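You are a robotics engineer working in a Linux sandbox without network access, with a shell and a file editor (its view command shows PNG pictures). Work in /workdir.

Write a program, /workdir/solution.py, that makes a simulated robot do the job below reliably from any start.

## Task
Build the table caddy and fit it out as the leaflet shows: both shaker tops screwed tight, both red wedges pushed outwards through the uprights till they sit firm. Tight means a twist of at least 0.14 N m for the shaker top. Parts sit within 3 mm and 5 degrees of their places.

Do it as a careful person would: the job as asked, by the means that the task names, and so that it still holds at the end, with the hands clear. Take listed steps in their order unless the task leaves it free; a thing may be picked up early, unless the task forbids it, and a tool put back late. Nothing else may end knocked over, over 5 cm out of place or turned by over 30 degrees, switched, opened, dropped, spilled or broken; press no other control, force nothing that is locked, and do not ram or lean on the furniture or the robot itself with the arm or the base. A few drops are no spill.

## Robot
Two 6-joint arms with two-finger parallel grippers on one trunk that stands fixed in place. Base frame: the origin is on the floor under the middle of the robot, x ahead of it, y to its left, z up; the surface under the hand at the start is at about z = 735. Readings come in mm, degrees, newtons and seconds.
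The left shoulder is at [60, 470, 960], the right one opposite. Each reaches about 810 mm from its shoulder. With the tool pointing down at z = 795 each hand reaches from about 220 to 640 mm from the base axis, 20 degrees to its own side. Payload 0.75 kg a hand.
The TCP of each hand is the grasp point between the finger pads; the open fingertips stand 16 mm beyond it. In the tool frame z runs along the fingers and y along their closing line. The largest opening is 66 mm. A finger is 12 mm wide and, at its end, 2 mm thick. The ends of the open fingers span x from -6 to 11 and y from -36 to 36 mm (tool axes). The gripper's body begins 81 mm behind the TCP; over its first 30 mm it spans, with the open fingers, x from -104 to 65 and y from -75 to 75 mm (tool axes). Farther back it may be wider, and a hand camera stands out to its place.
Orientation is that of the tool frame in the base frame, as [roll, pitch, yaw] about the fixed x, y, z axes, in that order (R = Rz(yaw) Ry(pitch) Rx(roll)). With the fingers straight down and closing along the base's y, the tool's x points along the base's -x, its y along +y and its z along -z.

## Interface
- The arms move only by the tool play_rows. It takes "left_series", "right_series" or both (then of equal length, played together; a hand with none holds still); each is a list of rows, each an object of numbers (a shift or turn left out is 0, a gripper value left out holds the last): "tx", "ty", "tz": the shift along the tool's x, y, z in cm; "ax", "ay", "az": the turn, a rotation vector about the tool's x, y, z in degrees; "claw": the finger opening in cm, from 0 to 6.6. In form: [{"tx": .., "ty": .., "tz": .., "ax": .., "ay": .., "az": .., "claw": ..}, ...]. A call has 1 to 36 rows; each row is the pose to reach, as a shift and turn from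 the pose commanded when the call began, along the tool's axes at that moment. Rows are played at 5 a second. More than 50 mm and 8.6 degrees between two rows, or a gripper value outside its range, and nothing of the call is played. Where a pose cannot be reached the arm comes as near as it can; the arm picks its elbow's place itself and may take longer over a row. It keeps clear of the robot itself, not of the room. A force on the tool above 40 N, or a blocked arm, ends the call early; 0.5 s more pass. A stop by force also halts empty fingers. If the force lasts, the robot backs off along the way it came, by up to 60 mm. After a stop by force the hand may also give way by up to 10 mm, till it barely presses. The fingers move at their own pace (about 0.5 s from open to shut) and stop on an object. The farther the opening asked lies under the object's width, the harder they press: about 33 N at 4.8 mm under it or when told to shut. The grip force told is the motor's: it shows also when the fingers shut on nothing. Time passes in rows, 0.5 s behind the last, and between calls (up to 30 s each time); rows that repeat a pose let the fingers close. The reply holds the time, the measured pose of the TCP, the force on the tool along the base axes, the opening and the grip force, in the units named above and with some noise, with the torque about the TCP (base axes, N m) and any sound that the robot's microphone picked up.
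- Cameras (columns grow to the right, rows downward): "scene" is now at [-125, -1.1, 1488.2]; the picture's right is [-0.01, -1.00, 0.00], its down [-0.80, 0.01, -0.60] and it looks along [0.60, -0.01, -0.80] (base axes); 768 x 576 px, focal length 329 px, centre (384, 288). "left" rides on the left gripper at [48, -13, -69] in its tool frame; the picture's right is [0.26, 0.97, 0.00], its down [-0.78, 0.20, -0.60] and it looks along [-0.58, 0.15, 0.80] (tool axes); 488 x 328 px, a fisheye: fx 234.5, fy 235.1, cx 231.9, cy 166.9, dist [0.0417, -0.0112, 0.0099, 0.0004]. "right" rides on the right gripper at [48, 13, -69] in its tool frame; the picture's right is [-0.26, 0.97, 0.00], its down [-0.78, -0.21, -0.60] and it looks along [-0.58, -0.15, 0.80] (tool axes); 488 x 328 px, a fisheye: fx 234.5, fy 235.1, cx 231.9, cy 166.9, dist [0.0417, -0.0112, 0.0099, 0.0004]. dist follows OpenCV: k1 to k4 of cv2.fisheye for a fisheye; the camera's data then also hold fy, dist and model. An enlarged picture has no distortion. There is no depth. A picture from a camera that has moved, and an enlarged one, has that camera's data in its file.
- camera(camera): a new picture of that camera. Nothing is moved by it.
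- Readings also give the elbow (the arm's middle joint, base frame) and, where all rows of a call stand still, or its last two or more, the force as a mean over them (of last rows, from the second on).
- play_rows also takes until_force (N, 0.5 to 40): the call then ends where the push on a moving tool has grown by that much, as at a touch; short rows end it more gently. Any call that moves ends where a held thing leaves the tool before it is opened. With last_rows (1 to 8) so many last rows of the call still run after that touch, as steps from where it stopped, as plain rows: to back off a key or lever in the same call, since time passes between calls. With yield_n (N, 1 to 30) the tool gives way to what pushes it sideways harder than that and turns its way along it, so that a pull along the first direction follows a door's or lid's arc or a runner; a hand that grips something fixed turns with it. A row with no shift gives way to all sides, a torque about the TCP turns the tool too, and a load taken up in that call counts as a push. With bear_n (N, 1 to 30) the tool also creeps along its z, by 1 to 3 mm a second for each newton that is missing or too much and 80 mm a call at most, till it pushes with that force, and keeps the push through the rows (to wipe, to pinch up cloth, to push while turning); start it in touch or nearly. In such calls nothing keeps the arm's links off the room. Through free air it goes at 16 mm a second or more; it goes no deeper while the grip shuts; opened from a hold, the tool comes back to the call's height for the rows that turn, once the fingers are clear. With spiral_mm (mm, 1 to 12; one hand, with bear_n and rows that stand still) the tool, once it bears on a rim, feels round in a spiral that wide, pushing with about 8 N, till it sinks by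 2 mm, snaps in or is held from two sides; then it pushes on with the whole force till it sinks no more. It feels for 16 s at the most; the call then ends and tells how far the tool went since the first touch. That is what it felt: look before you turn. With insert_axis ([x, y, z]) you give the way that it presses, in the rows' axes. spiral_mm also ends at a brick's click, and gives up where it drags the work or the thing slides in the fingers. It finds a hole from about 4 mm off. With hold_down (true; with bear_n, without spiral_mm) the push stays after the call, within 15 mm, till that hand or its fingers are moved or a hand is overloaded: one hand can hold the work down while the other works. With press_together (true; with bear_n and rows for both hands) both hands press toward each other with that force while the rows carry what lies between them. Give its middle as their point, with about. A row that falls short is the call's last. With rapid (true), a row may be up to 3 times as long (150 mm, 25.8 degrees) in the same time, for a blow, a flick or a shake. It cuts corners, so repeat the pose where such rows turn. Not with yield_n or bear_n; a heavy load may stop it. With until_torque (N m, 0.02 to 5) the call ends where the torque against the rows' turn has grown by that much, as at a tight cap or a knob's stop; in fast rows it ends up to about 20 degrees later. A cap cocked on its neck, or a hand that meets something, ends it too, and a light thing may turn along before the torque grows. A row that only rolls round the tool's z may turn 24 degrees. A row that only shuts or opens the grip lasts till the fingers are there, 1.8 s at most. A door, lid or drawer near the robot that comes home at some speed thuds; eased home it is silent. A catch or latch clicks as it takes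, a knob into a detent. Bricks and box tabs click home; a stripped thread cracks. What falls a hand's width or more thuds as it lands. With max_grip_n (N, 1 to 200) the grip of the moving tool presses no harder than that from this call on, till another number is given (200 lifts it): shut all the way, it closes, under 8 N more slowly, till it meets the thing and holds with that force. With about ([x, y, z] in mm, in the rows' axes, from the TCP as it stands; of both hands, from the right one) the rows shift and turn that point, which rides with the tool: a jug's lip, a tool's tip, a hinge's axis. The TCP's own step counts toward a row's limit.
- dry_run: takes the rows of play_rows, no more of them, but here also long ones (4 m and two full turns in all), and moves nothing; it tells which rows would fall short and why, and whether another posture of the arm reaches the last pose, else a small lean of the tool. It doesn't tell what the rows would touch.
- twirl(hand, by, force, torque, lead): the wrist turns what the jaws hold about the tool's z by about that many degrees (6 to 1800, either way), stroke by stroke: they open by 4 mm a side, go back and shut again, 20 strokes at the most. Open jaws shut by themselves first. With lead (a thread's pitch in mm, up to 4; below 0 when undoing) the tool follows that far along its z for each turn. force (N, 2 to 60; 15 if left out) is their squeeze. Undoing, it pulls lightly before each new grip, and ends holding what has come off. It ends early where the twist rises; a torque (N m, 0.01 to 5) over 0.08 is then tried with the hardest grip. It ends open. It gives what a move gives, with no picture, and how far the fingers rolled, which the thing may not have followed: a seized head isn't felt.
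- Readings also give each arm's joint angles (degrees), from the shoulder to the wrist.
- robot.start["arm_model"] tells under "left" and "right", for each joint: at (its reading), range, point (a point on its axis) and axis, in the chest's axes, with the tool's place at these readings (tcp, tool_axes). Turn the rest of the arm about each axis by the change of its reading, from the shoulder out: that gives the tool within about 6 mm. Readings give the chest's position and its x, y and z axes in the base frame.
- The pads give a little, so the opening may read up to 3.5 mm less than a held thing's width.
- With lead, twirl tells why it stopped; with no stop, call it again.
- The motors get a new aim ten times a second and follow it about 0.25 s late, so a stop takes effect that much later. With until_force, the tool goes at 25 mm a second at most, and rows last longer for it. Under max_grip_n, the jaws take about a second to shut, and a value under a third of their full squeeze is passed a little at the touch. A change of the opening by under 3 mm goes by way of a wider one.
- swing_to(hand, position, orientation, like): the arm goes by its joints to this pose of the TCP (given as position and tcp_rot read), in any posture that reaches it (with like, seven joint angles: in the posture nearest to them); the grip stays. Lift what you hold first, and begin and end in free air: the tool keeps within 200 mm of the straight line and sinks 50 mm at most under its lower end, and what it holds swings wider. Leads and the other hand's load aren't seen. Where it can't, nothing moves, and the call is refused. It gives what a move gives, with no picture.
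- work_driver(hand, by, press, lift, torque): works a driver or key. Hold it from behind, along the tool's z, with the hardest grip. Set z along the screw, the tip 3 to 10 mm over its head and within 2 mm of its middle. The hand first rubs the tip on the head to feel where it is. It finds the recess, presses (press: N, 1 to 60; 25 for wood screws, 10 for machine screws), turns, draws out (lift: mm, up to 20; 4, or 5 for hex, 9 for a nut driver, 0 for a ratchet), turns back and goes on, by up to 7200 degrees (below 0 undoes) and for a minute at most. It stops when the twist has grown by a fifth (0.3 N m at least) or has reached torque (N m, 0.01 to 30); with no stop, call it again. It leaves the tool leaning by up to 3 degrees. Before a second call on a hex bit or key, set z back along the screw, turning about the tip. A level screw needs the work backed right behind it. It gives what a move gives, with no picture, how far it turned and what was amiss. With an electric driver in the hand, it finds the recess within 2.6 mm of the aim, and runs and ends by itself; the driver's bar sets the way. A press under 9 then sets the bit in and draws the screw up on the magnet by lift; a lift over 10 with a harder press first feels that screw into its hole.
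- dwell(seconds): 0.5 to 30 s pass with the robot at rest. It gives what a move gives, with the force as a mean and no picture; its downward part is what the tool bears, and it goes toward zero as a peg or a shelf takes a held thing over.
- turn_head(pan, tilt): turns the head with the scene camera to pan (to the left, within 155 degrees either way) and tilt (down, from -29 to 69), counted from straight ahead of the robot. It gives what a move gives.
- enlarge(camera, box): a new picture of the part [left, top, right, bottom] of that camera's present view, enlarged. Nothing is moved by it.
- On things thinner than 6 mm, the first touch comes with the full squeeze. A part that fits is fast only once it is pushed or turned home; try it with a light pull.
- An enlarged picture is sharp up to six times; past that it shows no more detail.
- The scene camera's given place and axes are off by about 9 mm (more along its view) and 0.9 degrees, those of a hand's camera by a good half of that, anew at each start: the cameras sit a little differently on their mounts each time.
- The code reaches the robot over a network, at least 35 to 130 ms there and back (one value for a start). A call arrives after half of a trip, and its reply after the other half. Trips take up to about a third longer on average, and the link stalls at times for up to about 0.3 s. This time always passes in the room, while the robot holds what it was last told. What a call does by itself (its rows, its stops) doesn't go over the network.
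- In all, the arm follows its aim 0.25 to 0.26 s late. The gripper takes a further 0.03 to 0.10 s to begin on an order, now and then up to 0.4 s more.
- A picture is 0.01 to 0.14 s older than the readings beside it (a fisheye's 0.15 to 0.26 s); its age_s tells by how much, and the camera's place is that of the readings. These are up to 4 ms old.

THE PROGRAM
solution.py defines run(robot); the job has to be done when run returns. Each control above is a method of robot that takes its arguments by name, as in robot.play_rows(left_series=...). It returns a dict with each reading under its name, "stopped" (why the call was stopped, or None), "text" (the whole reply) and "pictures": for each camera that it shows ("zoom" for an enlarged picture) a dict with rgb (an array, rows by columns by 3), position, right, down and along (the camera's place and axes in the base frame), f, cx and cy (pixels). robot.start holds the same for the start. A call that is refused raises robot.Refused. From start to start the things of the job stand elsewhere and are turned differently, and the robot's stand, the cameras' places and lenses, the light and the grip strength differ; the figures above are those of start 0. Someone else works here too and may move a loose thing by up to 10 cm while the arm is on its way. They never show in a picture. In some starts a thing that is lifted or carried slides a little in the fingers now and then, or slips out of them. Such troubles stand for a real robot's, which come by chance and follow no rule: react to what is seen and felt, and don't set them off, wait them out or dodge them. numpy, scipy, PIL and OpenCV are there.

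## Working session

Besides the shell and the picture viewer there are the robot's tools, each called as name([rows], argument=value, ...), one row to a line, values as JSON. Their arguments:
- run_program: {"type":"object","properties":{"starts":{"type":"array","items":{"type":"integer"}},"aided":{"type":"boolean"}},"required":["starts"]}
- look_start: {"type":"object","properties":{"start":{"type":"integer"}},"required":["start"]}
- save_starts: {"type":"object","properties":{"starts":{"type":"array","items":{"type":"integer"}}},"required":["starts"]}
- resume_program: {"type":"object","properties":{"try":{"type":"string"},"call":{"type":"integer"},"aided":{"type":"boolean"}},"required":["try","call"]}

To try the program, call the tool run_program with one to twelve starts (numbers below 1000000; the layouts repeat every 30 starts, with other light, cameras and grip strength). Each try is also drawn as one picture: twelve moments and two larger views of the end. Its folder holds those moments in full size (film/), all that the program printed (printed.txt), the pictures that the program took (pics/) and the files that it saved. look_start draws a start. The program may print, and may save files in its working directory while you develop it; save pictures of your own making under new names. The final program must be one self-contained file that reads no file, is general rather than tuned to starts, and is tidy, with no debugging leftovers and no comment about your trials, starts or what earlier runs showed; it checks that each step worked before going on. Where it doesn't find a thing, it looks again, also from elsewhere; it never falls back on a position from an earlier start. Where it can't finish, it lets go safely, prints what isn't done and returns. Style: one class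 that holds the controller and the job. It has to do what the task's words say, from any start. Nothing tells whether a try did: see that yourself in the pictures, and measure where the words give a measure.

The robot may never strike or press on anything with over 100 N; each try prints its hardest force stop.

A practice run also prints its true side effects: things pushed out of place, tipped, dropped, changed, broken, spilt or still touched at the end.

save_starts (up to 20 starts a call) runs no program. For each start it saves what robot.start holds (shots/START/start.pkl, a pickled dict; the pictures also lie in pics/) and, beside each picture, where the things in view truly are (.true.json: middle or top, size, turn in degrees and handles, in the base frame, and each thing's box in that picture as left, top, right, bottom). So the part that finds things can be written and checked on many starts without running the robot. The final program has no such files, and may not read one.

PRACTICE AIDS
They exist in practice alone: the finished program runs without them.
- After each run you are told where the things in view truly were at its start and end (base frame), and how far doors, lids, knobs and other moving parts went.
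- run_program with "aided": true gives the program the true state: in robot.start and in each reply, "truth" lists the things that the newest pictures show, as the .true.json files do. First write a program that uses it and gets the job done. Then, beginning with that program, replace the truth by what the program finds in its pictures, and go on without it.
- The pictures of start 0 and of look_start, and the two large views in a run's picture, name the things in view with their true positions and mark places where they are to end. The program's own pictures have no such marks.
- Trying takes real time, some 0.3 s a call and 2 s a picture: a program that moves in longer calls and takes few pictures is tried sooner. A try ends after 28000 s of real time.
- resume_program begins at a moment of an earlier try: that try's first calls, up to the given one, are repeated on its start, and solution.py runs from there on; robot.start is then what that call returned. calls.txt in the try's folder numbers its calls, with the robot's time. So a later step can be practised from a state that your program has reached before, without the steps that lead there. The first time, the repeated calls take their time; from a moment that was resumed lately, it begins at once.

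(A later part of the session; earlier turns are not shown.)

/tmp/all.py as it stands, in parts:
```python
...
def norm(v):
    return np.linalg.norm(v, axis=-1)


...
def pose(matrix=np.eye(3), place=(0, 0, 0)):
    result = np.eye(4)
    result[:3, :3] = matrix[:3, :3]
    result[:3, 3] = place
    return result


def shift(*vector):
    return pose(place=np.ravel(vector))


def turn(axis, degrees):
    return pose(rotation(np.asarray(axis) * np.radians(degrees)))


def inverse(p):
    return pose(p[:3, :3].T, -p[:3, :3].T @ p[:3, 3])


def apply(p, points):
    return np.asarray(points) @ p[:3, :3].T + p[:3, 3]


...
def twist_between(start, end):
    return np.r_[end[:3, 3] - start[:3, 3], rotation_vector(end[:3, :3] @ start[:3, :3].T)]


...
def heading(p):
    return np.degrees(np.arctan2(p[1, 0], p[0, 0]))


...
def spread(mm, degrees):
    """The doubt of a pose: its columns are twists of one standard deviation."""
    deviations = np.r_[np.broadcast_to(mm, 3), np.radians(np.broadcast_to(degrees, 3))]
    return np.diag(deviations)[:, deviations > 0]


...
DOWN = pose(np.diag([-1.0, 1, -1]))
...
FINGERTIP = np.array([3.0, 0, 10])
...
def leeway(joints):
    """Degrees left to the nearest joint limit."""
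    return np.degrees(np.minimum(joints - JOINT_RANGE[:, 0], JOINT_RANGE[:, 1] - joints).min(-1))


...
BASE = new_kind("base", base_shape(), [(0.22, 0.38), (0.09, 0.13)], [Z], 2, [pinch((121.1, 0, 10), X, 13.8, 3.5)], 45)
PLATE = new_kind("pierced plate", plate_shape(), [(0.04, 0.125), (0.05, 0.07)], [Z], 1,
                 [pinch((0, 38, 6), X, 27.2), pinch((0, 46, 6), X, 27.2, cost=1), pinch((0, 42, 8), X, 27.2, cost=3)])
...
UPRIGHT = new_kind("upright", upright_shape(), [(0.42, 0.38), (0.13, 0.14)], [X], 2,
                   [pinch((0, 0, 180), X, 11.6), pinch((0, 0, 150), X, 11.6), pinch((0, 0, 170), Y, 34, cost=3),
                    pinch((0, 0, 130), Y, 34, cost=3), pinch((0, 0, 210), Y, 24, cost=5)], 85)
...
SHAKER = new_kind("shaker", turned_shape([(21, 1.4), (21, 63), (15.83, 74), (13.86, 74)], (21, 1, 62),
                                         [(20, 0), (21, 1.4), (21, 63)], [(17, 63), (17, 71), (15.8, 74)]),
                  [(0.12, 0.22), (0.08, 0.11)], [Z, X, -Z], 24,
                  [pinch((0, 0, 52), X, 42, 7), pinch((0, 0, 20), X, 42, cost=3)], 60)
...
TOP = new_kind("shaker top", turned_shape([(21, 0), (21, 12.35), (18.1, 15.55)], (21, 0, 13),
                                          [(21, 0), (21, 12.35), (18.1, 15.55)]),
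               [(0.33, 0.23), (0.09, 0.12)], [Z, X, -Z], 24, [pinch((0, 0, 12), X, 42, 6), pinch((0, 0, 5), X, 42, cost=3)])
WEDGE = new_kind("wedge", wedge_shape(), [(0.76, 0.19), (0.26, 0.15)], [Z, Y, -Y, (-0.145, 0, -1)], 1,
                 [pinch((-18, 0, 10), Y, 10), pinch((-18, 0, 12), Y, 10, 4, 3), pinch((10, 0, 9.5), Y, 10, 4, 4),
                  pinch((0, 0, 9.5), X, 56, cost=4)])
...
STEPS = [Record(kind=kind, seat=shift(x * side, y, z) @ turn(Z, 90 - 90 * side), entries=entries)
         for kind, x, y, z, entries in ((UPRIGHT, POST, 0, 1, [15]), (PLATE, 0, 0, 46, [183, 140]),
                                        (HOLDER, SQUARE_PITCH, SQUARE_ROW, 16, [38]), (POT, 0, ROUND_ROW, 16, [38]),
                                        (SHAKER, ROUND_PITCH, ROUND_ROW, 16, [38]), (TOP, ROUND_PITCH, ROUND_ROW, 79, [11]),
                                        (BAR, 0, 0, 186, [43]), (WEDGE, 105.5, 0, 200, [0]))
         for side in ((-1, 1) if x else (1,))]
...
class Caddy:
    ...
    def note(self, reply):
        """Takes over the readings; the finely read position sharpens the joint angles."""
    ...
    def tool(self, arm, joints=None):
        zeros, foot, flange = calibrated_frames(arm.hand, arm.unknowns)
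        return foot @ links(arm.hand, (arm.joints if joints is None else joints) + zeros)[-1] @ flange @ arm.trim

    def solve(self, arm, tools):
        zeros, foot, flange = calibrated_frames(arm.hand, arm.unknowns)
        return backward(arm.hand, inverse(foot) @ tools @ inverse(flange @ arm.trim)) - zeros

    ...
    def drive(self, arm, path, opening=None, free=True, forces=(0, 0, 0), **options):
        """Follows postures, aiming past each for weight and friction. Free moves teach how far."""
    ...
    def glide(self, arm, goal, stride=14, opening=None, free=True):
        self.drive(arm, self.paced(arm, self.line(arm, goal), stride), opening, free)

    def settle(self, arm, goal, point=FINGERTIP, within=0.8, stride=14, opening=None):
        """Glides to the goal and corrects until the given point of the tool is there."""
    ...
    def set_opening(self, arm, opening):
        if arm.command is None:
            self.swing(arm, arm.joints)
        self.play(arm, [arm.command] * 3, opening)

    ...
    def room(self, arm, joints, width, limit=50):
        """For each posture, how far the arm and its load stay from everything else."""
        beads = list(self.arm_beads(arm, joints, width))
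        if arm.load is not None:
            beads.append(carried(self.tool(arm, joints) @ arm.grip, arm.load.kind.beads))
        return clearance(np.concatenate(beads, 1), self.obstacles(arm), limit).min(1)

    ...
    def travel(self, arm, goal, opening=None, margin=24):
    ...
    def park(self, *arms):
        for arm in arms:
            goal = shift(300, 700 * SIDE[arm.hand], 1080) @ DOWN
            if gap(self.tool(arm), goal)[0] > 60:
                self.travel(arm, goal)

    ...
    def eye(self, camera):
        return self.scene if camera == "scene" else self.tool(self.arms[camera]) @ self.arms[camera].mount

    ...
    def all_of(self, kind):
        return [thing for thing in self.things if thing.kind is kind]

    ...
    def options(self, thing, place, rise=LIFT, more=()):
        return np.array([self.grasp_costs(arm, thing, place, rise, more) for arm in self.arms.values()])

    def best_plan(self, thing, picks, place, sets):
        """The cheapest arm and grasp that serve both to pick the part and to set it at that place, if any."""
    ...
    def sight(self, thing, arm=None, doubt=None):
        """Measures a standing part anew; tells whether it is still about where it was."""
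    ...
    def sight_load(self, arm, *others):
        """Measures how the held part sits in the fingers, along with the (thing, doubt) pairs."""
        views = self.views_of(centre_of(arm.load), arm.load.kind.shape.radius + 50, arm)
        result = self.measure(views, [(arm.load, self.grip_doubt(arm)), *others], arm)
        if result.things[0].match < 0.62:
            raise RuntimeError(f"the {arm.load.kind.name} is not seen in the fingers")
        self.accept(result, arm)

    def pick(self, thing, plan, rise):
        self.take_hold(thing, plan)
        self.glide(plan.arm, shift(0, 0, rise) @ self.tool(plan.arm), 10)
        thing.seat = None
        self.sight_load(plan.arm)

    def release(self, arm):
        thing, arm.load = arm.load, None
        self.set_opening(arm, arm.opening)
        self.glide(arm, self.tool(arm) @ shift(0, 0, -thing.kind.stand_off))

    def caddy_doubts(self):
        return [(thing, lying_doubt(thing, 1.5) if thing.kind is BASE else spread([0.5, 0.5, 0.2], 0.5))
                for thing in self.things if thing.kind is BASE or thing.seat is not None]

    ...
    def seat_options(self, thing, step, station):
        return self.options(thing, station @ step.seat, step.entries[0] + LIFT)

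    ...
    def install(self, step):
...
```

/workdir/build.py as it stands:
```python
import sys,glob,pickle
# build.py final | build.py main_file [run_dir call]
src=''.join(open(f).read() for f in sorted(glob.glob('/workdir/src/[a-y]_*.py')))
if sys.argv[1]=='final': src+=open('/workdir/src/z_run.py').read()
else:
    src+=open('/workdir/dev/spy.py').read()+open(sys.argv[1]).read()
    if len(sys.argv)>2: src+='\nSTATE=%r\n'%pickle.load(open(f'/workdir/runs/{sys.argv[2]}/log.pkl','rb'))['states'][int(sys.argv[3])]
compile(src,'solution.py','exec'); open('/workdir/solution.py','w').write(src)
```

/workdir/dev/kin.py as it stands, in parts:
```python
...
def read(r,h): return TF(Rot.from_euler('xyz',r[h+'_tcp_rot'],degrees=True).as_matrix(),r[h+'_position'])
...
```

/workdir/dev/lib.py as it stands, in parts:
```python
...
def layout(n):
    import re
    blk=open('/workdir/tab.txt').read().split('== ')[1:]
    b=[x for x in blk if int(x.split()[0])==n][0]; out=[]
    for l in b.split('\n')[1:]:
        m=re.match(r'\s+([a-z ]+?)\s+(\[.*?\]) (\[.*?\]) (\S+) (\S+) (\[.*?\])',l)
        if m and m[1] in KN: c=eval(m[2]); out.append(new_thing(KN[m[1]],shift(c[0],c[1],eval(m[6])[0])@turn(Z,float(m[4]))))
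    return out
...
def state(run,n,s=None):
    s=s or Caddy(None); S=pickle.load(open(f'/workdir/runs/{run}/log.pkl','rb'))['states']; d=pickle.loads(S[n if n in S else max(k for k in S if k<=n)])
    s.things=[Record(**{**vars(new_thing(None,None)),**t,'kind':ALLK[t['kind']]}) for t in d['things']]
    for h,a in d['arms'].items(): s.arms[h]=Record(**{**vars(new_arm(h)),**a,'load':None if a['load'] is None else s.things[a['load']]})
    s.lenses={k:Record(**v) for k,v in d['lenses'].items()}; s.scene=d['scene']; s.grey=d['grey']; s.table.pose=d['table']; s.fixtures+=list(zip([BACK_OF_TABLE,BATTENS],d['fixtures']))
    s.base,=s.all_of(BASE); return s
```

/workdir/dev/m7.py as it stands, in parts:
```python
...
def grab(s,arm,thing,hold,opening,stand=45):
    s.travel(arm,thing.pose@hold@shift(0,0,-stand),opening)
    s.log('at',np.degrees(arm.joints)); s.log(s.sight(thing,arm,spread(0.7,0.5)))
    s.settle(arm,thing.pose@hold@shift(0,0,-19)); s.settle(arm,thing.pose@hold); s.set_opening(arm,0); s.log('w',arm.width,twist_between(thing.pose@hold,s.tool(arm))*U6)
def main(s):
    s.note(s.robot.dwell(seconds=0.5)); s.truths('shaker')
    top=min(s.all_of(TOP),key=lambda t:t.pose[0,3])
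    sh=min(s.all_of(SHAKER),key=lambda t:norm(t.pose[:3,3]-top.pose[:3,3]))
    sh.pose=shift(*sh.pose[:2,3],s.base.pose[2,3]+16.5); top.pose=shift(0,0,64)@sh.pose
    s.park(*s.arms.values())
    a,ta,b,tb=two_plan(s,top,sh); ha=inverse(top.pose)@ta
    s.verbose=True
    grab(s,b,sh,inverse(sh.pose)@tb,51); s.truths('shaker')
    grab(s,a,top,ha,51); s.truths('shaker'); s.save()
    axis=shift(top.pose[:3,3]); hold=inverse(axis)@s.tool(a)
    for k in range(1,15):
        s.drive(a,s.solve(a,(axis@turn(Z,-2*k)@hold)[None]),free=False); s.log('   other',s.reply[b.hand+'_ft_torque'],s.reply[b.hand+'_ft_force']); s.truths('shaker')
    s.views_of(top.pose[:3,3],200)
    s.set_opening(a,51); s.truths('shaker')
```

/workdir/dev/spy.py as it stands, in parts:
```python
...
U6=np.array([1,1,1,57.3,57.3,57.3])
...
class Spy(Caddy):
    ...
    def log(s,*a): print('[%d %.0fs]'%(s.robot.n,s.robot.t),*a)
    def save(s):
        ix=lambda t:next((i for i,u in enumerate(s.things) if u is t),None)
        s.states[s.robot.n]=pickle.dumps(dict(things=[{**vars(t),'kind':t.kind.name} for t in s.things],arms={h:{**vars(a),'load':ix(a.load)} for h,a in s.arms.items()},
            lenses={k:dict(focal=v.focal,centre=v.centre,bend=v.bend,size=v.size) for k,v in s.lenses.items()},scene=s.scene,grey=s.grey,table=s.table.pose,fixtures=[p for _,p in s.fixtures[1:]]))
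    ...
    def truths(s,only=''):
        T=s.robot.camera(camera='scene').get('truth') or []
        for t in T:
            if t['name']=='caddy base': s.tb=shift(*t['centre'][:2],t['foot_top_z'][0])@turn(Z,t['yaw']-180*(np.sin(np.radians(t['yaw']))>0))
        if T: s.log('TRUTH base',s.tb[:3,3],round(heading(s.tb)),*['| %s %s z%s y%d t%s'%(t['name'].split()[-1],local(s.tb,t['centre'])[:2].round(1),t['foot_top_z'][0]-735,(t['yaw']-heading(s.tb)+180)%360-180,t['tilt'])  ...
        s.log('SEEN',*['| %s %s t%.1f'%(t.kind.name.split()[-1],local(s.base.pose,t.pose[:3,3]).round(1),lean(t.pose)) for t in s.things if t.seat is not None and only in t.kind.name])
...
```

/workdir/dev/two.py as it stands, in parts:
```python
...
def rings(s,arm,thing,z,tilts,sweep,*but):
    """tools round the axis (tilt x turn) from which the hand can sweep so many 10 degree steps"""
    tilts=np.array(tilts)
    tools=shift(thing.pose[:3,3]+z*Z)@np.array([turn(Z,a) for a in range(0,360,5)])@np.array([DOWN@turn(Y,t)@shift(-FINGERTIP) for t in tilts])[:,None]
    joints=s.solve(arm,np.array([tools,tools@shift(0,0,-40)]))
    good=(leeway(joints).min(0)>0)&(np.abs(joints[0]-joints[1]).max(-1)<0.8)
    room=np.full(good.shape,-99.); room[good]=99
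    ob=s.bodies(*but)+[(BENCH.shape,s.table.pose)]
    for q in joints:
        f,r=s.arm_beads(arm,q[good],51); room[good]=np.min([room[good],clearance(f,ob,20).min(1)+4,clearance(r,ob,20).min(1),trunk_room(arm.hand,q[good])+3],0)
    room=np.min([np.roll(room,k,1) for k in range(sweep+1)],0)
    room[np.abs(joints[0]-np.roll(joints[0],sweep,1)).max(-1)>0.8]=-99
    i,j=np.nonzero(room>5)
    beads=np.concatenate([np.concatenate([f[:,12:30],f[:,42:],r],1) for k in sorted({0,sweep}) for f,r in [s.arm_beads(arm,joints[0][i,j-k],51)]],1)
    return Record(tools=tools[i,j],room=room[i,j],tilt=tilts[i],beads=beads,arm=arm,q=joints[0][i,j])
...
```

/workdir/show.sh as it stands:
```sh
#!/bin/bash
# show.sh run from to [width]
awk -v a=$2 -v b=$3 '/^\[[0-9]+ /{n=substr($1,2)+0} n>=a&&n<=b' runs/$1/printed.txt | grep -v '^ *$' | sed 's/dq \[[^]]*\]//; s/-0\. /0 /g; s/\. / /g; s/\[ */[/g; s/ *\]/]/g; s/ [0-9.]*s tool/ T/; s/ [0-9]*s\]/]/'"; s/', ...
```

```bash
cd /workdir && m=$(sed -n '/^def grab/,/^def main/p' dev/m7.py | sed '$d') && (cat dev/two.py; echo "$m") > dev/m9.py && cat >> dev/m9.py <<'E'
def main(s):
    s.note(s.robot.dwell(seconds=0.5)); s.truths()
    for st in STEPS[8:10]:
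        st.seat=shift(0,0,7)@st.seat; st.entries=[4]
        sets=s.seat_options(s.all_of(TOP)[0],st,s.base.pose) if 0 else None
        thing=min([t for t in s.all_of(TOP) if t.seat is None],key=lambda t:t.pose[0,3])
        plan=s.best_plan(thing,s.options(thing,thing.pose),s.base.pose@st.seat,s.seat_options(thing,st,s.base.pose)); arm=plan.arm
        sh=min(s.all_of(SHAKER),key=lambda t:norm(t.pose[:3,3]-plan.place[:3,3]))
        s.pick(thing,plan,30)
        at=lambda h:pose(plan.place,apply(sh.pose,[0,0,63+h]))@inverse(arm.grip)
        s.travel(arm,at(40)); s.sight_load(arm,*s.caddy_doubts()); s.settle(arm,at(16)); s.sight_load(arm,*s.caddy_doubts()); s.settle(arm,at(14))
        s.glide(arm,at(5),4,free=False); s.release(arm); thing.seat=st.seat; s.sight(thing,arm,spread(2,2)); s.truths('shaker'); s.save()
        R=[rings(s,a,thing,9,[-30,-20,-10,0,10,20,30],15,thing,sh) for a in s.arms.values()]
        sc,r,i=max([(min(r.room[i],14)-abs(r.tilt[i])/8+min(leeway(r.q[i]),12)/4,r,i) for r in R for i in range(len(r.room))],key=lambda x:x[0])
        arm=r.arm; s.log('stroke',arm.hand,r.tilt[i],r.room[i]); s.park(*[o for o in s.arms.values() if o is not arm])
        hold=shift(0,0,3)@inverse(shift(thing.pose[:3,3]))@r.tools[i]; thing.pose=shift(thing.pose[:3,3])
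        grab(s,arm,thing,hold,51)
        for k in range(11):
            path=s.solve(arm,np.array([shift(*sh.pose[:2,3],s.base.pose[2,3]+max(86.7-(75*k+a)/120,80.8))@turn(Z,-a)@hold for a in np.r_[0,0,np.linspace(0,75,12),75,75]]))
            if k:
                s.drive(arm,path[13:1:-1]); s.settle(arm,s.tool(arm,path[0]),within=1.2); s.set_opening(arm,0)
            s.drive(arm,path,free=False,forces=np.outer([6,12]+[16]*12+[9,3],-Z))
            s.set_opening(arm,51); s.truths('shaker')
        s.glide(arm,s.tool(arm)@shift(0,0,-50)); thing.pose=shift(*sh.pose[:2,3],s.base.pose[2,3]+80.8); s.sight(thing,arm,spread(1.5,1)); s.truths('shaker')
    s.park(*s.arms.values())
E
python3 build.py dev/m9.py 014_start0 401
```

```text
(no output)
```

resume_program(try="014_start0", call=401, aided=true)

```text
start 0: the program ran to its end; ended at 685 s after 31 calls; force stops 0; side effects: none; picture: runs/022_start0/film.png
truly, at the start (base frame, mm): caddy base middle [587.0, -60.0, 743.0], turned -90.0 degrees; pierced plate middle [565.0, 250.0, 755.0], turned -90.0 degrees; handle bar middle [423.0, -51.0, 742.0], turned -91.0 degrees; dark upright middle [620.0, -260.0, 852.0], turned -90.0 degrees; red wedge middle [525.0, -382.0, 743.0], turned 33.0 degrees; lacquered holder middle [406.0, 280.0, 794.0], turned 86.0 degrees; spice shaker middle [628.0, -562.0, 772.0], turned -108.0 degrees; dark upright middle [620.0, -340.0, 852.0], turned -90.0 degrees; red wedge middle [406.0, -504.0, 743.0], turned -125.0 degrees; lacquered holder middle [399.0, 405.0, 794.0], turned 159.0 degrees; spice shaker middle [445.0, -294.0, 772.0], turned 180.0 degrees; toothpick pot middle [428.0, -437.0, 766.0], turned 24.0 degrees; shaker top middle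 [526.0, -270.0, 743.0], turned 98.0 degrees; shaker top middle [369.0, -270.0, 743.0], turned -23.0 degrees
truly, at the end (base frame, mm): caddy base middle [408.0, -29.0, 743.0], turned -90.0 degrees; pierced plate middle [408.0, -29.0, 785.0], turned -90.0 degrees; handle bar middle [516.0, -539.0, 742.0], turned 48.0 degrees; dark upright middle [408.0, 79.0, 850.0], turned -90.0 degrees; red wedge middle [525.0, -382.0, 743.0], turned 33.0 degrees; lacquered holder middle [465.0, -75.0, 810.0], turned 0.0 degrees; spice shaker middle [353.0, -94.0, 788.0], turned -150.0 degrees; dark upright middle [409.0, -137.0, 850.0], turned 90.0 degrees; red wedge middle [406.0, -504.0, 743.0], turned -125.0 degrees; lacquered holder middle [465.0, 16.0, 810.0], turned 90.0 degrees; spice shaker middle [354.0, 37.0, 788.0], turned -15.0 degrees; toothpick pot middle [353.0, -29.0, 782.0], turned -26.0 degrees; shaker top middle [526.0, -270.0, 743.0], turned 98.0 degrees; shaker top middle [354.0, 37.0, 829.0], turned -89.0 degrees
```

```bash
cd /workdir && ./show.sh 022_start0 24 400 190 | grep -v SEEN | tail -12; python3 - <<'E'
exec(open('/workdir/dev/lib.py').read()); exec(open('/workdir/dev/two.py').read())
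s=state('022_start0',31); top=[t for t in s.all_of(TOP) if t.seat is not None][0]; sh=min(s.all_of(SHAKER),key=lambda t:norm(t.pose[:3,3]-top.pose[:3,3]))
for sw in (4,8,10,12,15): print([len(rings(s,a,top,9,[-30,-20,-10,0,10,20,30],sw,top,sh).room) for a in s.arms.values()])
E
```

```text
[26] >> release right
[30] measure [sr] m0.94 n220 s1.0 T [0.2 0.2 0.1 0 0.1 0] | shaker top m0.93 n206 [0.6 -0.5 -0.2 0.2 0.4 0]
[31] TRUTH base [408 -29 735.] -90 | shaker [65 -55.] z16.0 y-60 t0 | shaker [-66 -54.] z16.0 y75 t0 | top [-66 -54.] z86.0 y1 t0
Traceback (most recent call last):
 File "solution.py", line 1773, in run
 main(s)
 ~~~~^^^
 File "solution.py", line 1821, in main
 sc,r,i=max([(min(r.room[i],14)-abs(r.tilt[i])/8+min(leeway(r.q[i]),12)/4,r,i) for r in R for i in range(len(r.room))],key=lambda x:x[0])
 ~~~^^^^^^^^^^^^^^^^^^^^^^^^^^^^^^^^^^^^^^^^^^^^^^^^^^^^^^^^^^^^^^^^^^^^^^^^^^^^^^^^^^^^^^^^^^^^^^^^^^^^^^^^^^^^^^^^^^^^^^^^^^^^^^
ValueError: max() iterable argument is empty
[31] wall 31 robot 27
[75, 71]
[46, 25]
[32, 4]
[11, 0]
[0, 0]
```

```bash
cd /workdir && python3 - <<'E'
for p in ('dev/two.py','dev/m9.py','dev/m7.py'):
    s=open(p).read(); s=s.replace(".max(-1)>0.8]=-99",".max(-1)>0.15*sweep+0.1]=-99"); open(p,'w').write(s)
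E
python3 build.py dev/m9.py 014_start0 401
```

```text
(no output)
```

resume_program(try="014_start0", call=401, aided=true)

```text
start 0: the program ran to its end; ended at 1043 s after 225 calls; force stops 0; side effects: none; picture: runs/023_start0/film.png
truly, at the start (base frame, mm): caddy base middle [587.0, -60.0, 743.0], turned -90.0 degrees; pierced plate middle [565.0, 250.0, 755.0], turned -90.0 degrees; handle bar middle [423.0, -51.0, 742.0], turned -91.0 degrees; dark upright middle [620.0, -260.0, 852.0], turned -90.0 degrees; red wedge middle [525.0, -382.0, 743.0], turned 33.0 degrees; lacquered holder middle [406.0, 280.0, 794.0], turned 86.0 degrees; spice shaker middle [628.0, -562.0, 772.0], turned -108.0 degrees; dark upright middle [620.0, -340.0, 852.0], turned -90.0 degrees; red wedge middle [406.0, -504.0, 743.0], turned -125.0 degrees; lacquered holder middle [399.0, 405.0, 794.0], turned 159.0 degrees; spice shaker middle [445.0, -294.0, 772.0], turned 180.0 degrees; toothpick pot middle [428.0, -437.0, 766.0], turned 24.0 degrees; shaker top middle [526.0, -270.0, 743.0], turned 98.0 degrees; shaker top middle [369.0, -270.0, 743.0], turned -23.0 degrees
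truly, at the end (base frame, mm): caddy base middle [408.0, -29.0, 743.0], turned -90.0 degrees; pierced plate middle [408.0, -28.0, 785.0], turned -90.0 degrees; handle bar middle [516.0, -539.0, 742.0], turned 48.0 degrees; dark upright middle [408.0, 79.0, 850.0], turned -90.0 degrees; red wedge middle [525.0, -382.0, 743.0], turned 33.0 degrees; lacquered holder middle [465.0, -74.0, 810.0], turned 0.0 degrees; spice shaker middle [352.0, -93.0, 788.0], turned 95.0 degrees; dark upright middle [409.0, -137.0, 850.0], turned 90.0 degrees; red wedge middle [406.0, -504.0, 743.0], turned -125.0 degrees; lacquered holder middle [465.0, 18.0, 810.0], turned 90.0 degrees; spice shaker middle [353.0, 39.0, 788.0], turned -145.0 degrees; toothpick pot middle [352.0, -27.0, 782.0], turned -26.0 degrees; shaker top middle [352.0, -93.0, 823.0], turned -120.0 degrees; shaker top middle [353.0, 39.0, 823.0], turned 162.0 degrees
```

```bash
cd /workdir && ./show.sh 023_start0 24 400 190 | grep -E 'TRUTH|stroke|!!' | sed 's/TRUTH base//' | cut -c1-150; tail -1 runs/023_start0/calls.txt; python3 - <<'E'
s=open('/workdir/dev/m7.py').read()
s=s.replace("top=min(s.all_of(TOP),key=lambda t:t.pose[0,3])","top=min(s.all_of(TOP),key=lambda t:t.pose[1,3])").replace("range(1,15)","range(1,26)")
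open('/workdir/dev/m7.py','w').write(s)
E
python3 build.py dev/m7.py 023_start0 225
```

```text
[31]  [408 -29 735.] -90 | shaker [65 -55.] z16.0 y-60 t0 | shaker [-66 -55.] z16.0 y75 t0 | top [-66 -55.] z86.0 y1 t0
[31] stroke left 30 16.56585654010454
[46]  [408 -29 735.] -90 | shaker [65 -56.] z16.0 y-59 t0 | shaker [-67 -57.] z16.0 y69 t0 | top [-67 -57.] z86.0 y-78 t0
[52]  [408 -29 735.] -90 | shaker [65 -56.] z16.0 y-59 t0 | shaker [-67 -56.] z16.0 y67 t0 | top [-67 -56.] z85.0 y-153 t0
[58]  [408 -29 735.] -90 | shaker [65 -56.] z16.0 y-59 t0 | shaker [-66 -56.] z16.0 y65 t0 | top [-66 -56.] z84.0 y132 t0
[64]  [408 -29 735.] -90 | shaker [65 -56.] z16.0 y-59 t0 | shaker [-66 -56.] z16.0 y63 t0 | top [-66 -56.] z84.0 y57 t0
[70]  [408 -29 735.] -90 | shaker [65 -56.] z16.0 y-59 t0 | shaker [-66 -55.] z16.0 y61 t0 | top [-66 -55.] z83.0 y-18 t0
[80]  [408 -29 735.] -90 | shaker [65 -56.] z16.0 y-59 t0 | shaker [-67 -57.] z16.0 y54 t0 | top [-67 -57.] z83.0 y-94 t0
[86]  [408 -29 735.] -90 | shaker [65 -56.] z16.0 y-59 t0 | shaker [-67 -55.] z16.0 y51 t0 | top [-67 -55.] z82.0 y-169 t0
[92]  [408 -29 735.] -90 | shaker [65 -56.] z16.0 y-59 t0 | shaker [-66 -55.] z16.0 y51 t0 | top [-66 -55.] z81.0 y117 t0
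[98]  [408 -29 735.] -90 | shaker [65 -56.] z16.0 y-59 t0 | shaker [-66 -55.] z16.0 y49 t0 | top [-66 -55.] z81.0 y42 t0
[104]  [408 -29 735.] -90 | shaker [65 -56.] z16.0 y-59 t0 | shaker [-66 -55.] z16.0 y18 t0 | top [-66 -55.] z80.0 y-33 t0
[110]  [408 -29 735.] -90 | shaker [65 -56.] z16.0 y-59 t0 | shaker [-67 -54.] z16.0 y-55 t0 | top [-67 -54.] z80.0 y-108 t0
[114]  [408 -29 735.] -90 | shaker [65 -56.] z16.0 y-59 t0 | shaker [-67 -54.] z16.0 y-55 t0 | top [-67 -54.] z80.0 y-108 t0
[140]  [408 -29 735.] -90 | shaker [66 -55.] z16.0 y-59 t0 | shaker [-67 -54.] z16.0 y-55 t0 | top [66 -55.] z86.0 y71 t0 | top [-67 -54.] z80.0 y-108
[140] stroke right 20 14.336702882659921
[152]  [408 -29 735.] -90 | shaker [64 -55.] z16.0 y-60 t0 | shaker [-67 -54.] z16.0 y-55 t0 | top [64 -55.] z86.0 y-4 t0 | top [-67 -54.] z80.0 y-108
[160]  [408 -29 735.] -90 | shaker [65 -55.] z16.0 y-63 t0 | shaker [-67 -54.] z16.0 y-55 t0 | top [65 -55.] z85.0 y-77 t0 | top [-67 -54.] z80.0 y-10
[166]  [408 -29 735.] -90 | shaker [64 -56.] z16.0 y-65 t0 | shaker [-67 -54.] z16.0 y-55 t0 | top [64 -56.] z84.0 y-152 t0 | top [-67 -54.] z80.0 y-1
[172]  [408 -29 735.] -90 | shaker [64 -56.] z16.0 y-70 t0 | shaker [-67 -54.] z16.0 y-55 t0 | top [64 -56.] z84.0 y134 t0 | top [-67 -54.] z80.0 y-10
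[179]  [408 -29 735.] -90 | shaker [64 -56.] z16.0 y-72 t0 | shaker [-67 -54.] z16.0 y-55 t0 | top [64 -56.] z83.0 y59 t0 | top [-67 -54.] z80.0 y-108
[185]  [408 -29 735.] -90 | shaker [64 -56.] z16.0 y-75 t0 | shaker [-67 -54.] z16.0 y-55 t0 | top [64 -56.] z83.0 y-16 t0 | top [-67 -54.] z80.0 y-10
[192]  [408 -29 735.] -90 | shaker [64 -56.] z16.0 y-77 t0 | shaker [-67 -54.] z16.0 y-55 t0 | top [64 -56.] z82.0 y-92 t0 | top [-67 -54.] z80.0 y-10
[201]  [408 -29 735.] -90 | shaker [64 -57.] z16.0 y-81 t0 | shaker [-67 -54.] z16.0 y-55 t0 | top [64 -57.] z81.0 y-167 t0 | top [-67 -54.] z80.0 y-1
[207]  [408 -29 735.] -90 | shaker [64 -57.] z16.0 y-85 t0 | shaker [-67 -55.] z16.0 y-55 t0 | top [64 -57.] z81.0 y119 t0 | top [-67 -55.] z80.0 y-10
[213]  [408 -29 735.] -90 | shaker [64 -56.] z16.0 y-100 t0 | shaker [-68 -55.] z16.0 y-55 t0 | top [64 -56.] z80.0 y45 t0 | top [-68 -55.] z80.0 y-10
[220]  [408 -29 735.] -90 | shaker [64 -56.] z16.0 y-175 t0 | shaker [-68 -55.] z16.0 y-55 t0 | top [64 -56.] z80.0 y-30 t0 | top [-68 -55.] z80.0 y-1
[224]  [408 -29 735.] -90 | shaker [64 -56.] z16.0 y-175 t0 | shaker [-68 -55.] z16.0 y-55 t0 | top [64 -56.] z80.0 y-30 t0 | top [-68 -55.] z80.0 y-1
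626 1043.3 s play_rows
```

resume_program(try="023_start0", call=626, aided=true)

```text
start 0: the program ran to its end; ended at 1097 s after 55 calls; force stops 1, the hardest at 40 N; side effects: tc shaker is still touched; tc top is still touched; picture: runs/024_start0/film.png
truly, at the start (base frame, mm): caddy base middle [587.0, -60.0, 743.0], turned -90.0 degrees; pierced plate middle [565.0, 250.0, 755.0], turned -90.0 degrees; handle bar middle [423.0, -51.0, 742.0], turned -91.0 degrees; dark upright middle [620.0, -260.0, 852.0], turned -90.0 degrees; red wedge middle [525.0, -382.0, 743.0], turned 33.0 degrees; lacquered holder middle [406.0, 280.0, 794.0], turned 86.0 degrees; spice shaker middle [628.0, -562.0, 772.0], turned -108.0 degrees; dark upright middle [620.0, -340.0, 852.0], turned -90.0 degrees; red wedge middle [406.0, -504.0, 743.0], turned -125.0 degrees; lacquered holder middle [399.0, 405.0, 794.0], turned 159.0 degrees; spice shaker middle [445.0, -294.0, 772.0], turned 180.0 degrees; toothpick pot middle [428.0, -437.0, 766.0], turned 24.0 degrees; shaker top middle [526.0, -270.0, 743.0], turned 98.0 degrees; shaker top middle [369.0, -270.0, 743.0], turned -23.0 degrees
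truly, at the end (base frame, mm): caddy base middle [408.0, -29.0, 743.0], turned -90.0 degrees; pierced plate middle [409.0, -28.0, 785.0], turned -90.0 degrees; handle bar middle [516.0, -539.0, 742.0], turned 48.0 degrees; dark upright middle [408.0, 79.0, 850.0], turned -90.0 degrees; red wedge middle [525.0, -382.0, 743.0], turned 33.0 degrees; lacquered holder middle [465.0, -74.0, 810.0], turned 0.0 degrees; spice shaker middle [355.0, -93.0, 808.0], turned 81.0 degrees; dark upright middle [409.0, -137.0, 850.0], turned 90.0 degrees; red wedge middle [406.0, -504.0, 743.0], turned -125.0 degrees; lacquered holder middle [465.0, 18.0, 810.0], turned 90.0 degrees; spice shaker middle [353.0, 38.0, 788.0], turned -145.0 degrees; toothpick pot middle [352.0, -28.0, 782.0], turned -26.0 degrees; shaker top middle [356.0, -91.0, 843.0], turned -149.0 degrees; shaker top middle [353.0, 38.0, 823.0], turned 162.0 degrees
```

```bash
cd /workdir; ./show.sh 024_start0 0 400 300 | grep -v SEEN | sed 's/contact err//; s/TRUTH base[^|]*//; s/| [a-z]* \[-6[^|]*//g; s/ Tz [-0-9.]*//' | cut -c1-260 | head -90
```

```text
[2] | shaker [64 -56.] z16.0 y-175 t0 | top [64 -56.] z80.0 y-30 t0 
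 turner left S 33.8 gap 17 10.0 12.0 -30 65 [-30 49 55.] [164 50 3.]
 turner right S 4.5 gap -13 16.0 10.0 -30 -60 [-17 98 143.] [61 68 -108.]
[3] drive r 33 err [1.8 0.6 0.3 0.4 -0.4 -0.1] F [-2.0, -1.9, 1.8] T [0.14, -0.07, 0.06] Tz0 -0.017 w 51.5
[3] at [43.98 26.3 141.26 161.7 53.7 2.22]
[5] measure [sr] m0.94 n269 s2.8 T [0.2 -0.4 -0.6 0 0.2 0] | shaker m0.93 n70 [-0.4 0.5 0.8 0 0.2 0]
[5] True
[6] drive r 5 err [1.8 0.6 1.7 0.3 -0.6 0] F [-2.5, -2.2, 1.5] T [0.16, -0.07, 0.06] Tz0 -0.007 w 51.5
[7] drive r 2 err [0.6 -0.4 1.4 0.2 0.1 -0.2] F [2.0, 1.5, -5.9] T [0.17, -0.07, 0.05] Tz0 0.001 w 51.5
[8] drive r 2 err [0.4 0.1 0.6 -0.1 0.2 -0.3] F [-1.6, -2.2, 2.2] T [0.14, -0.08, 0.02] Tz0 -0.008 w 51.5
[9] drive r 5 err [0.5 0.8 0.5 0 0 -0.1] F [-1.9, -2.7, 2.7] T [0.17, -0.12, 0.06] Tz0 -0.043 w 51.5
[10] drive r 2 err [-0.2 0.6 -0.8 0.1 0 -0.1] F [0.6, 0.0, 1.8] T [-0.12, 0.07, 0.01] Tz0 -0.003 w 51.5
[11] w 40.7 [-0.32 0.52 -0.81 0.32 -0.08 -0.09]
[12] | shaker [64 -56.] z16.0 y-175 t0 | top [64 -57.] z80.0 y-30 t0 
[13] drive l 32 err [-2.5 -2.6 2.7 -0.4 0 -0.1] F [1.1, -1.9, 1.5] T [0.09, 0.05, -0.03] Tz0 -0.011 w 51.3
[13] at [-54.18 42.35 64.24 -30.5 51.08 55.97]
[15] measure [sl] m0.94 n324 s2.9 T [0.9 -0.2 0 0.1 0 0.1] | shaker top m0.93 n201 [-1.2 0.2 0.1 0.2 -0.5 0]
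[15] True
[16] drive l 5 err [1.3 0.2 0.5 0 0.1 0.3] F [-4.3, 6.8, 0.4] T [0.07, 0.12, -0.06] Tz0 -0.022 w 51.3
[17] drive l 2 err [0.7 0.2 -1.5 0.1 -0.1 0.4] F [1.7, -2.8, 1.7] T [0.04, 0.1, -0.05] Tz0 -0.017 w 51.3
[18] drive l 2 err [-0.3 0.5 -1 0.1 0.1 -0.1] F [3.4, -5.8, -1.0] T [-0.02, -0.13, 0.05] Tz0 0.032 w 51.3
[19] drive l 2 err [-0.3 0.4 -0.7 0.1 0 -0.1] F [3.2, -3.3, -2.4] T [-0.06, -0.09, 0.06] Tz0 0.004 w 51.3
[20] drive l 5 err [0.5 -0.5 0.5 -0.2 0 0.1] F [-4.0, 7.8, 1.3] T [0.11, 0.05, -0.08] Tz0 0.031 w 51.3
[21] w 40.8 [1.36 -1.82 0.58 -0.11 -0.06 0.14]
[22] | shaker [66 -55.] z16.0 y-174 t0 | top [66 -55.] z80.0 y-30 t0 
[23] drive l 1  [0 -0.3 0 0.2 0 0.3] F [-5.9, 8.1, 0.7] T [-0.11, 0.04, 0.07] Tz0 -0.071 w 40.7
[23] other [-0.1, 0.0, 0.01] [1.3, -0.8, 2.6]
[24] | shaker [66 -55.] z16.0 y-174 t0 | top [66 -55.] z80.0 y-30 t0 
[25] drive l 1  [0.1 0 -0.1 0 0 0.6] F [-5.9, 7.9, 1.3] T [-0.07, -0.13, 0.12] Tz0 -0.020 w 40.4
[25] other [-0.09, 0.05, -0.06] [0.7, 0.8, 3.6]
[26] | shaker [66 -55.] z16.0 y-174 t0 | top [66 -55.] z80.0 y-30 t0 
[27] drive l 1  [0.4 0.2 0 -0.1 0.2 0.9] F [-5.3, 6.8, 0.1] T [-0.04, -0.15, 0.26] Tz0 -0.127 w 40.4
[27] other [-0.14, 0.02, -0.16] [0.5, -0.1, 4.0]
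[28] | shaker [66 -55.] z16.0 y-175 t0 | top [66 -55.] z80.0 y-31 t0 
[29] drive l 1  [0.5 0.3 0 -0.1 0.4 1] F [-6.0, 7.2, -1.0] T [-0.03, -0.21, 0.24] Tz0 -0.079 w 40.4
[29] other [-0.14, 0.01, -0.18] [1.0, 0.4, 2.9]
[30] | shaker [66 -55.] z16.0 y-175 t0 | top [66 -55.] z80.0 y-33 t0 
[31] drive l 1  [0.3 0.5 0 0.1 0.6 0.9] F [-5.7, 7.6, -1.6] T [-0.11, -0.23, 0.28] Tz0 -0.089 w 40.4
[31] other [0.08, -0.05, -0.25] [-0.6, -0.8, 3.6]
[32] | shaker [66 -55.] z16.0 y-175 t0 | top [66 -55.] z80.0 y-35 t0 
[33] drive l 1  [0.2 0.6 0 0.2 0.5 1.5] F [-5.9, 7.3, -1.3] T [-0.07, -0.11, 0.31] Tz0 -0.185 w 40.4
[33] other [0.17, -0.17, -0.3] [-1.4, -0.1, 2.9]
[34] | shaker [66 -56.] z16.0 y-174 t0 | top [66 -56.] z80.0 y-36 t0 
[35] drive l 1  [0.2 0.7 0 0.2 0.5 1.7] F [-6.0, 6.9, -0.6] T [-0.09, -0.11, 0.34] Tz0 -0.206 w 40.3
[35] other [0.11, -0.13, -0.34] [-1.4, 0.4, 2.5]
[36] | shaker [66 -56.] z16.0 y-174 t0 | top [66 -56.] z80.0 y-38 t0 
[37] drive l 1  [0.8 0.4 -0.1 0.5 0.5 1.2] F [-7.2, 9.0, 0.5] T [-0.11, -0.14, 0.32] Tz0 -0.169 w 40.3
[37] other [0.1, -0.01, -0.24] [0.7, 1.6, 1.9]
[38] | shaker [66 -56.] z16.0 y-174 t0 | top [66 -55.] z80.0 y-40 t0 
[39] drive l 1  [0.8 0.5 -0.1 0.2 0.5 1.3] F [-7.4, 8.9, -0.8] T [-0.01, -0.14, 0.34] Tz0 -0.205 w 40.3
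[39] other [0.01, -0.06, -0.27] [0.8, 0.5, 2.7]
[40] | shaker [66 -56.] z16.0 y-174 t0 | top [66 -55.] z80.0 y-42 t0 
[41] drive l 1  [1 0.3 -0.1 0.3 0.5 1.6] F [-7.2, 8.7, -0.4] T [-0.12, -0.1, 0.36] Tz0 -0.218 w 40.3
[41] other [0.06, 0.01, -0.22] [0.5, 1.3, 2.5]
[42] | shaker [66 -56.] z16.0 y-175 t0 | top [66 -55.] z80.0 y-44 t0 
[43] drive l 1  [1 0.2 -0.1 0.3 0.7 2.1] F [-7.2, 9.8, -0.4] T [-0.04, -0.14, 0.47] Tz0 -0.306 w 40.1
[43] other [-0.05, -0.04, -0.44] [0.3, 1.2, 2.9]
[44] | shaker [66 -56.] z16.0 y-175 t0 | top [66 -55.] z80.0 y-44 t1 
[45] drive l 1  [1.2 0 0.4 0.6 1.1 2.5] F [-7.0, 9.4, -1.1] T [-0.06, -0.15, 0.56] Tz0 -0.371 w 40.1
[45] other [0.0, 0.0, -0.45] [0.2, 1.2, 2.8]
[46] | shaker [65 -55.] z16.0 y-176 t1 | top [66 -55.] z80.0 y-46 t1 
[47] drive l 1  [1.1 -0.4 0.4 0.6 0.9 2.2] F [2.1, -3.7, 1.8] T [0.17, 0.1, 0.35] Tz0 -0.386 w 40.1
[47] other [0.1, -0.16, -0.37] [-0.1, 1.6, 0.7]
[48] | shaker [66 -55.] z16.0 y-178 t1 | top [66 -55.] z80.0 y-48 t1 
[49] drive l 1  [1.2 0.6 0.4 0.4 0.7 1.9] F [-7.5, 8.9, -1.1] T [-0.13, 0.01, 0.4] Tz0 -0.296 w 40.1
[49] other [0.04, -0.09, -0.33] [0.0, 1.9, 1.6]
[50] | shaker [65 -55.] z16.0 y-180 t1 | top [65 -55.] z80.0 y-50 t1 
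[51] drive l 1  [1.7 0.7 0.3 0.4 0.7 1.9] F [-8.2, 10.4, 0.4] T [-0.04, -0.07, 0.39] Tz0 -0.276 w 40.1
[51] other [0.02, -0.1, -0.29] [0.6, 1.1, 1.3]
[52] | shaker [64 -55.] z16.0 y178 t0 | top [65 -55.] z80.0 y-52 t0 
[53] drive l 1  [1.7 0.6 0.5 0.5 0.5 1] F [-7.6, 9.6, 0.1] T [-0.09, 0.05, 0.29] Tz0 -0.232 w 40.1
[53] other [0.04, -0.06, -0.2] [0.6, 0.7, 2.3]
[54] | shaker [63 -55.] z16.0 y175 t0 | top [64 -55.] z80.0 y-55 t0 
 !! 55 play_rows stopped in row 2 (left hand): the force on the tool passed its limit at 40 N (the readings are from after the stop); the commanded pose is now the measured one | left joints allow a turn about the tools z of: [90.0, -250.0] stops so far: 1, th
Traceback (most recent call last):
 File "solution.py", line 1773, in run
 main(s)
 ~~~~^^^
 File "solution.py", line 1820, in main
 s.drive(a,s.solve(a,(axis@turn(Z,-2*k)@hold)[None]),free=False); s.log( other,s.reply[b.hand+_ft_torque],s.reply[b.hand+_ft_force]); s.truths(shaker)
 ~~~~~~~^^^^^^^^^^^^^^^^^^^^^^^^^^^^^^^^^^^^^^^^^^^^^^^^^^^^^^^^
 File "solution.py", line 1750, in drive
 q0=arm.joints; p0=arm.push.copy(); super().drive(arm,path,opening,free,forces,**o)
 ~~~~~~~~~~~~~^^^^^^^^^^^^^^^^^^^^^^^^^^^^^^^^^^
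 File "solution.py", line 1111, in drive
 self.play(arm, commands + commands[-1:], opening, **options)
 ~~~~~~~~~^^^^^^^^^^^^^^^^^^^^^^^^^^^^^^^^^^^^^^^^^^^^^^^^^^^
 File "solution.py", line 1099, in play
 raise RuntimeError(f"the {arm.hand} arm stopped: {self.reply[stopped]}")
RuntimeError: the left arm stopped: stopped in row 2 (left hand): the force on the tool passed its limit at 40 N (the readings are from after the stop); the commanded pose is now the measured one
```

```bash
cd /workdir
python3 - <<'E'
exec(open('/workdir/dev/lib.py').read())
import collections
d=collections.defaultdict(list)
for n in range(30):
    L=layout(n); p=[t for t in L if t.kind is PLATE][0].pose; b=[t for t in L if t.kind is BASE][0].pose
    d[(p[0,3]-265,p[1,3]-550)].append('%d:(%d,%d,%d)'%(n,b[0,3],b[1,3],heading(b)))
for k in sorted(d): print(*map(int,k),*d[k])
E
```

```text
200 -250 2:(457,-4,-11)
250 -350 3:(526,-109,13) 24:(493,-116,-92)
250 -300 4:(533,-81,84) 9:(522,-65,87) 13:(545,-50,-90) 23:(521,-29,-90)
250 -250 6:(514,-40,170) 8:(539,19,3) 10:(508,21,-87) 12:(534,-25,8) 14:(523,4,-18) 15:(525,-14,-88) 16:(519,-28,-92) 22:(504,7,-88) 25:(526,11,-99) 26:(520,-26,-179) 28:(522,-35,166) 29:(529,-55,179)
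250 -200 7:(481,50,-18) 18:(490,44,-87) 19:(477,51,-89) 27:(523,25,-66)
250 -150 1:(491,106,-99)
300 -300 0:(587,-60,-90) 5:(549,-63,179) 17:(542,-45,-84) 20:(543,-54,-91) 21:(565,-30,-86)
300 -250 11:(572,-17,-101)
```

```bash
cd /workdir && cat > dev/m10.py <<'E'
def main(s):
    s.note(s.robot.dwell(seconds=0.5))
    s.install(STEPS[10]); s.truths('bar'); s.truths('upright')
    for st in STEPS[11:]:
        s.save()
        up=min(s.all_of(UPRIGHT),key=lambda t:norm(t.pose[:2,3]-(s.base.pose@st.seat)[:2,3]))
        seat=lambda: pose(s.base.pose@st.seat,apply(up.pose,[0,0,199]))@shift(-2.5,0,0)
        thing=min([t for t in s.all_of(WEDGE) if t.seat is None],key=lambda t:t.pose[0,3])
        sets=s.options(thing,seat()@shift(-38,0,2),45)+s.options(thing,seat()@shift(-6,0,0),0)
        plan=s.best_plan(thing,s.options(thing,thing.pose),seat(),sets); arm=plan.arm; s.log(arm.hand,plan.grasp)
        s.pick(thing,plan,30)
        at=lambda x,z:seat()@shift(x,0,z)@inverse(arm.grip)
        rel=lambda:s.log('rel',twist_between(np.eye(4),inverse(seat())@thing.pose)*U6)
        s.travel(arm,at(-40,45)); s.sight_load(arm,*s.caddy_doubts()); s.settle(arm,at(-38,5)); s.sight_load(arm,*s.caddy_doubts()); s.settle(arm,at(-35,2.3)); rel()
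        s.glide(arm,at(-22,1.5),4,free=False); rel(); s.glide(arm,at(-5,-0.5),4,free=False); rel(); s.sight_load(arm,*s.caddy_doubts()); rel(); s.truths('wedge')
        s.release(arm); thing.seat=st.seat; s.sight(thing,arm,spread(2,2)); rel(); s.truths('wedge')
        best=None
        for a in s.arms.values():
            tools=np.array([seat()@shift(-9.5,0,19.5)@turn(Y,-10)@turn(Z,90)@DOWN@turn(Z,f)@turn(Y,t)@shift(-FINGERTIP) for f in (0,180) for t in range(-40,41,10)])
            q=s.solve(a,tools); q2=s.solve(a,tools@shift(0,0,-45)); c=np.minimum(np.minimum(leeway(q),leeway(q2)),8)-np.abs(np.tile(range(-40,41,10),2))/10+(a is arm)
            if best is None or c.max()>best[0]: best=(c.max(),a,tools[c.argmax()])
        _,arm,tool=best; hold=inverse(seat())@tool; s.log('squeeze',arm.hand,best[0]); s.park(*[o for o in s.arms.values() if o is not arm])
        s.travel(arm,tool@shift(0,0,-45),66); s.sight(thing,arm,spread(1,1)); s.settle(arm,seat()@hold@shift(0,0,-15)); s.settle(arm,seat()@hold)
        for k in range(2):
            s.set_opening(arm,0); s.log('w',arm.width,s.reply[arm.hand+'_grasp_force']); s.sight(thing,arm,spread([4,4,1],1)); rel(); s.truths('wedge'); s.truths('upright'); s.set_opening(arm,52)
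        s.glide(arm,s.tool(arm)@shift(0,0,-50)); s.truths()
    s.park(*s.arms.values())
E
python3 build.py dev/m10.py 023_start0 225
```

```text
(no output)
```

resume_program(try="023_start0", call=626, aided=true)

```text
start 0: the program ran to its end; ended at 1286 s after 162 calls; force stops 0; side effects: none; picture: runs/025_start0/film.png
truly, at the start (base frame, mm): caddy base middle [587.0, -60.0, 743.0], turned -90.0 degrees; pierced plate middle [565.0, 250.0, 755.0], turned -90.0 degrees; handle bar middle [423.0, -51.0, 742.0], turned -91.0 degrees; dark upright middle [620.0, -260.0, 852.0], turned -90.0 degrees; red wedge middle [525.0, -382.0, 743.0], turned 33.0 degrees; lacquered holder middle [406.0, 280.0, 794.0], turned 86.0 degrees; spice shaker middle [628.0, -562.0, 772.0], turned -108.0 degrees; dark upright middle [620.0, -340.0, 852.0], turned -90.0 degrees; red wedge middle [406.0, -504.0, 743.0], turned -125.0 degrees; lacquered holder middle [399.0, 405.0, 794.0], turned 159.0 degrees; spice shaker middle [445.0, -294.0, 772.0], turned 180.0 degrees; toothpick pot middle [428.0, -437.0, 766.0], turned 24.0 degrees; shaker top middle [526.0, -270.0, 743.0], turned 98.0 degrees; shaker top middle [369.0, -270.0, 743.0], turned -23.0 degrees
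truly, at the end (base frame, mm): caddy base middle [408.0, -29.0, 743.0], turned -90.0 degrees; pierced plate middle [408.0, -29.0, 785.0], turned -90.0 degrees; handle bar middle [408.0, -31.0, 928.0], turned -90.0 degrees; dark upright middle [408.0, 78.0, 850.0], turned -90.0 degrees; red wedge middle [409.0, -142.0, 943.0], turned -90.0 degrees; lacquered holder middle [465.0, -74.0, 810.0], turned 0.0 degrees; spice shaker middle [352.0, -94.0, 788.0], turned 95.0 degrees; dark upright middle [409.0, -138.0, 850.0], turned 90.0 degrees; red wedge middle [408.0, 77.0, 943.0], turned 89.0 degrees; lacquered holder middle [465.0, 18.0, 810.0], turned 90.0 degrees; spice shaker middle [353.0, 38.0, 788.0], turned -145.0 degrees; toothpick pot middle [352.0, -28.0, 782.0], turned -26.0 degrees; shaker top middle [352.0, -94.0, 823.0], turned -120.0 degrees; shaker top middle [353.0, 38.0, 823.0], turned 162.0 degrees
```

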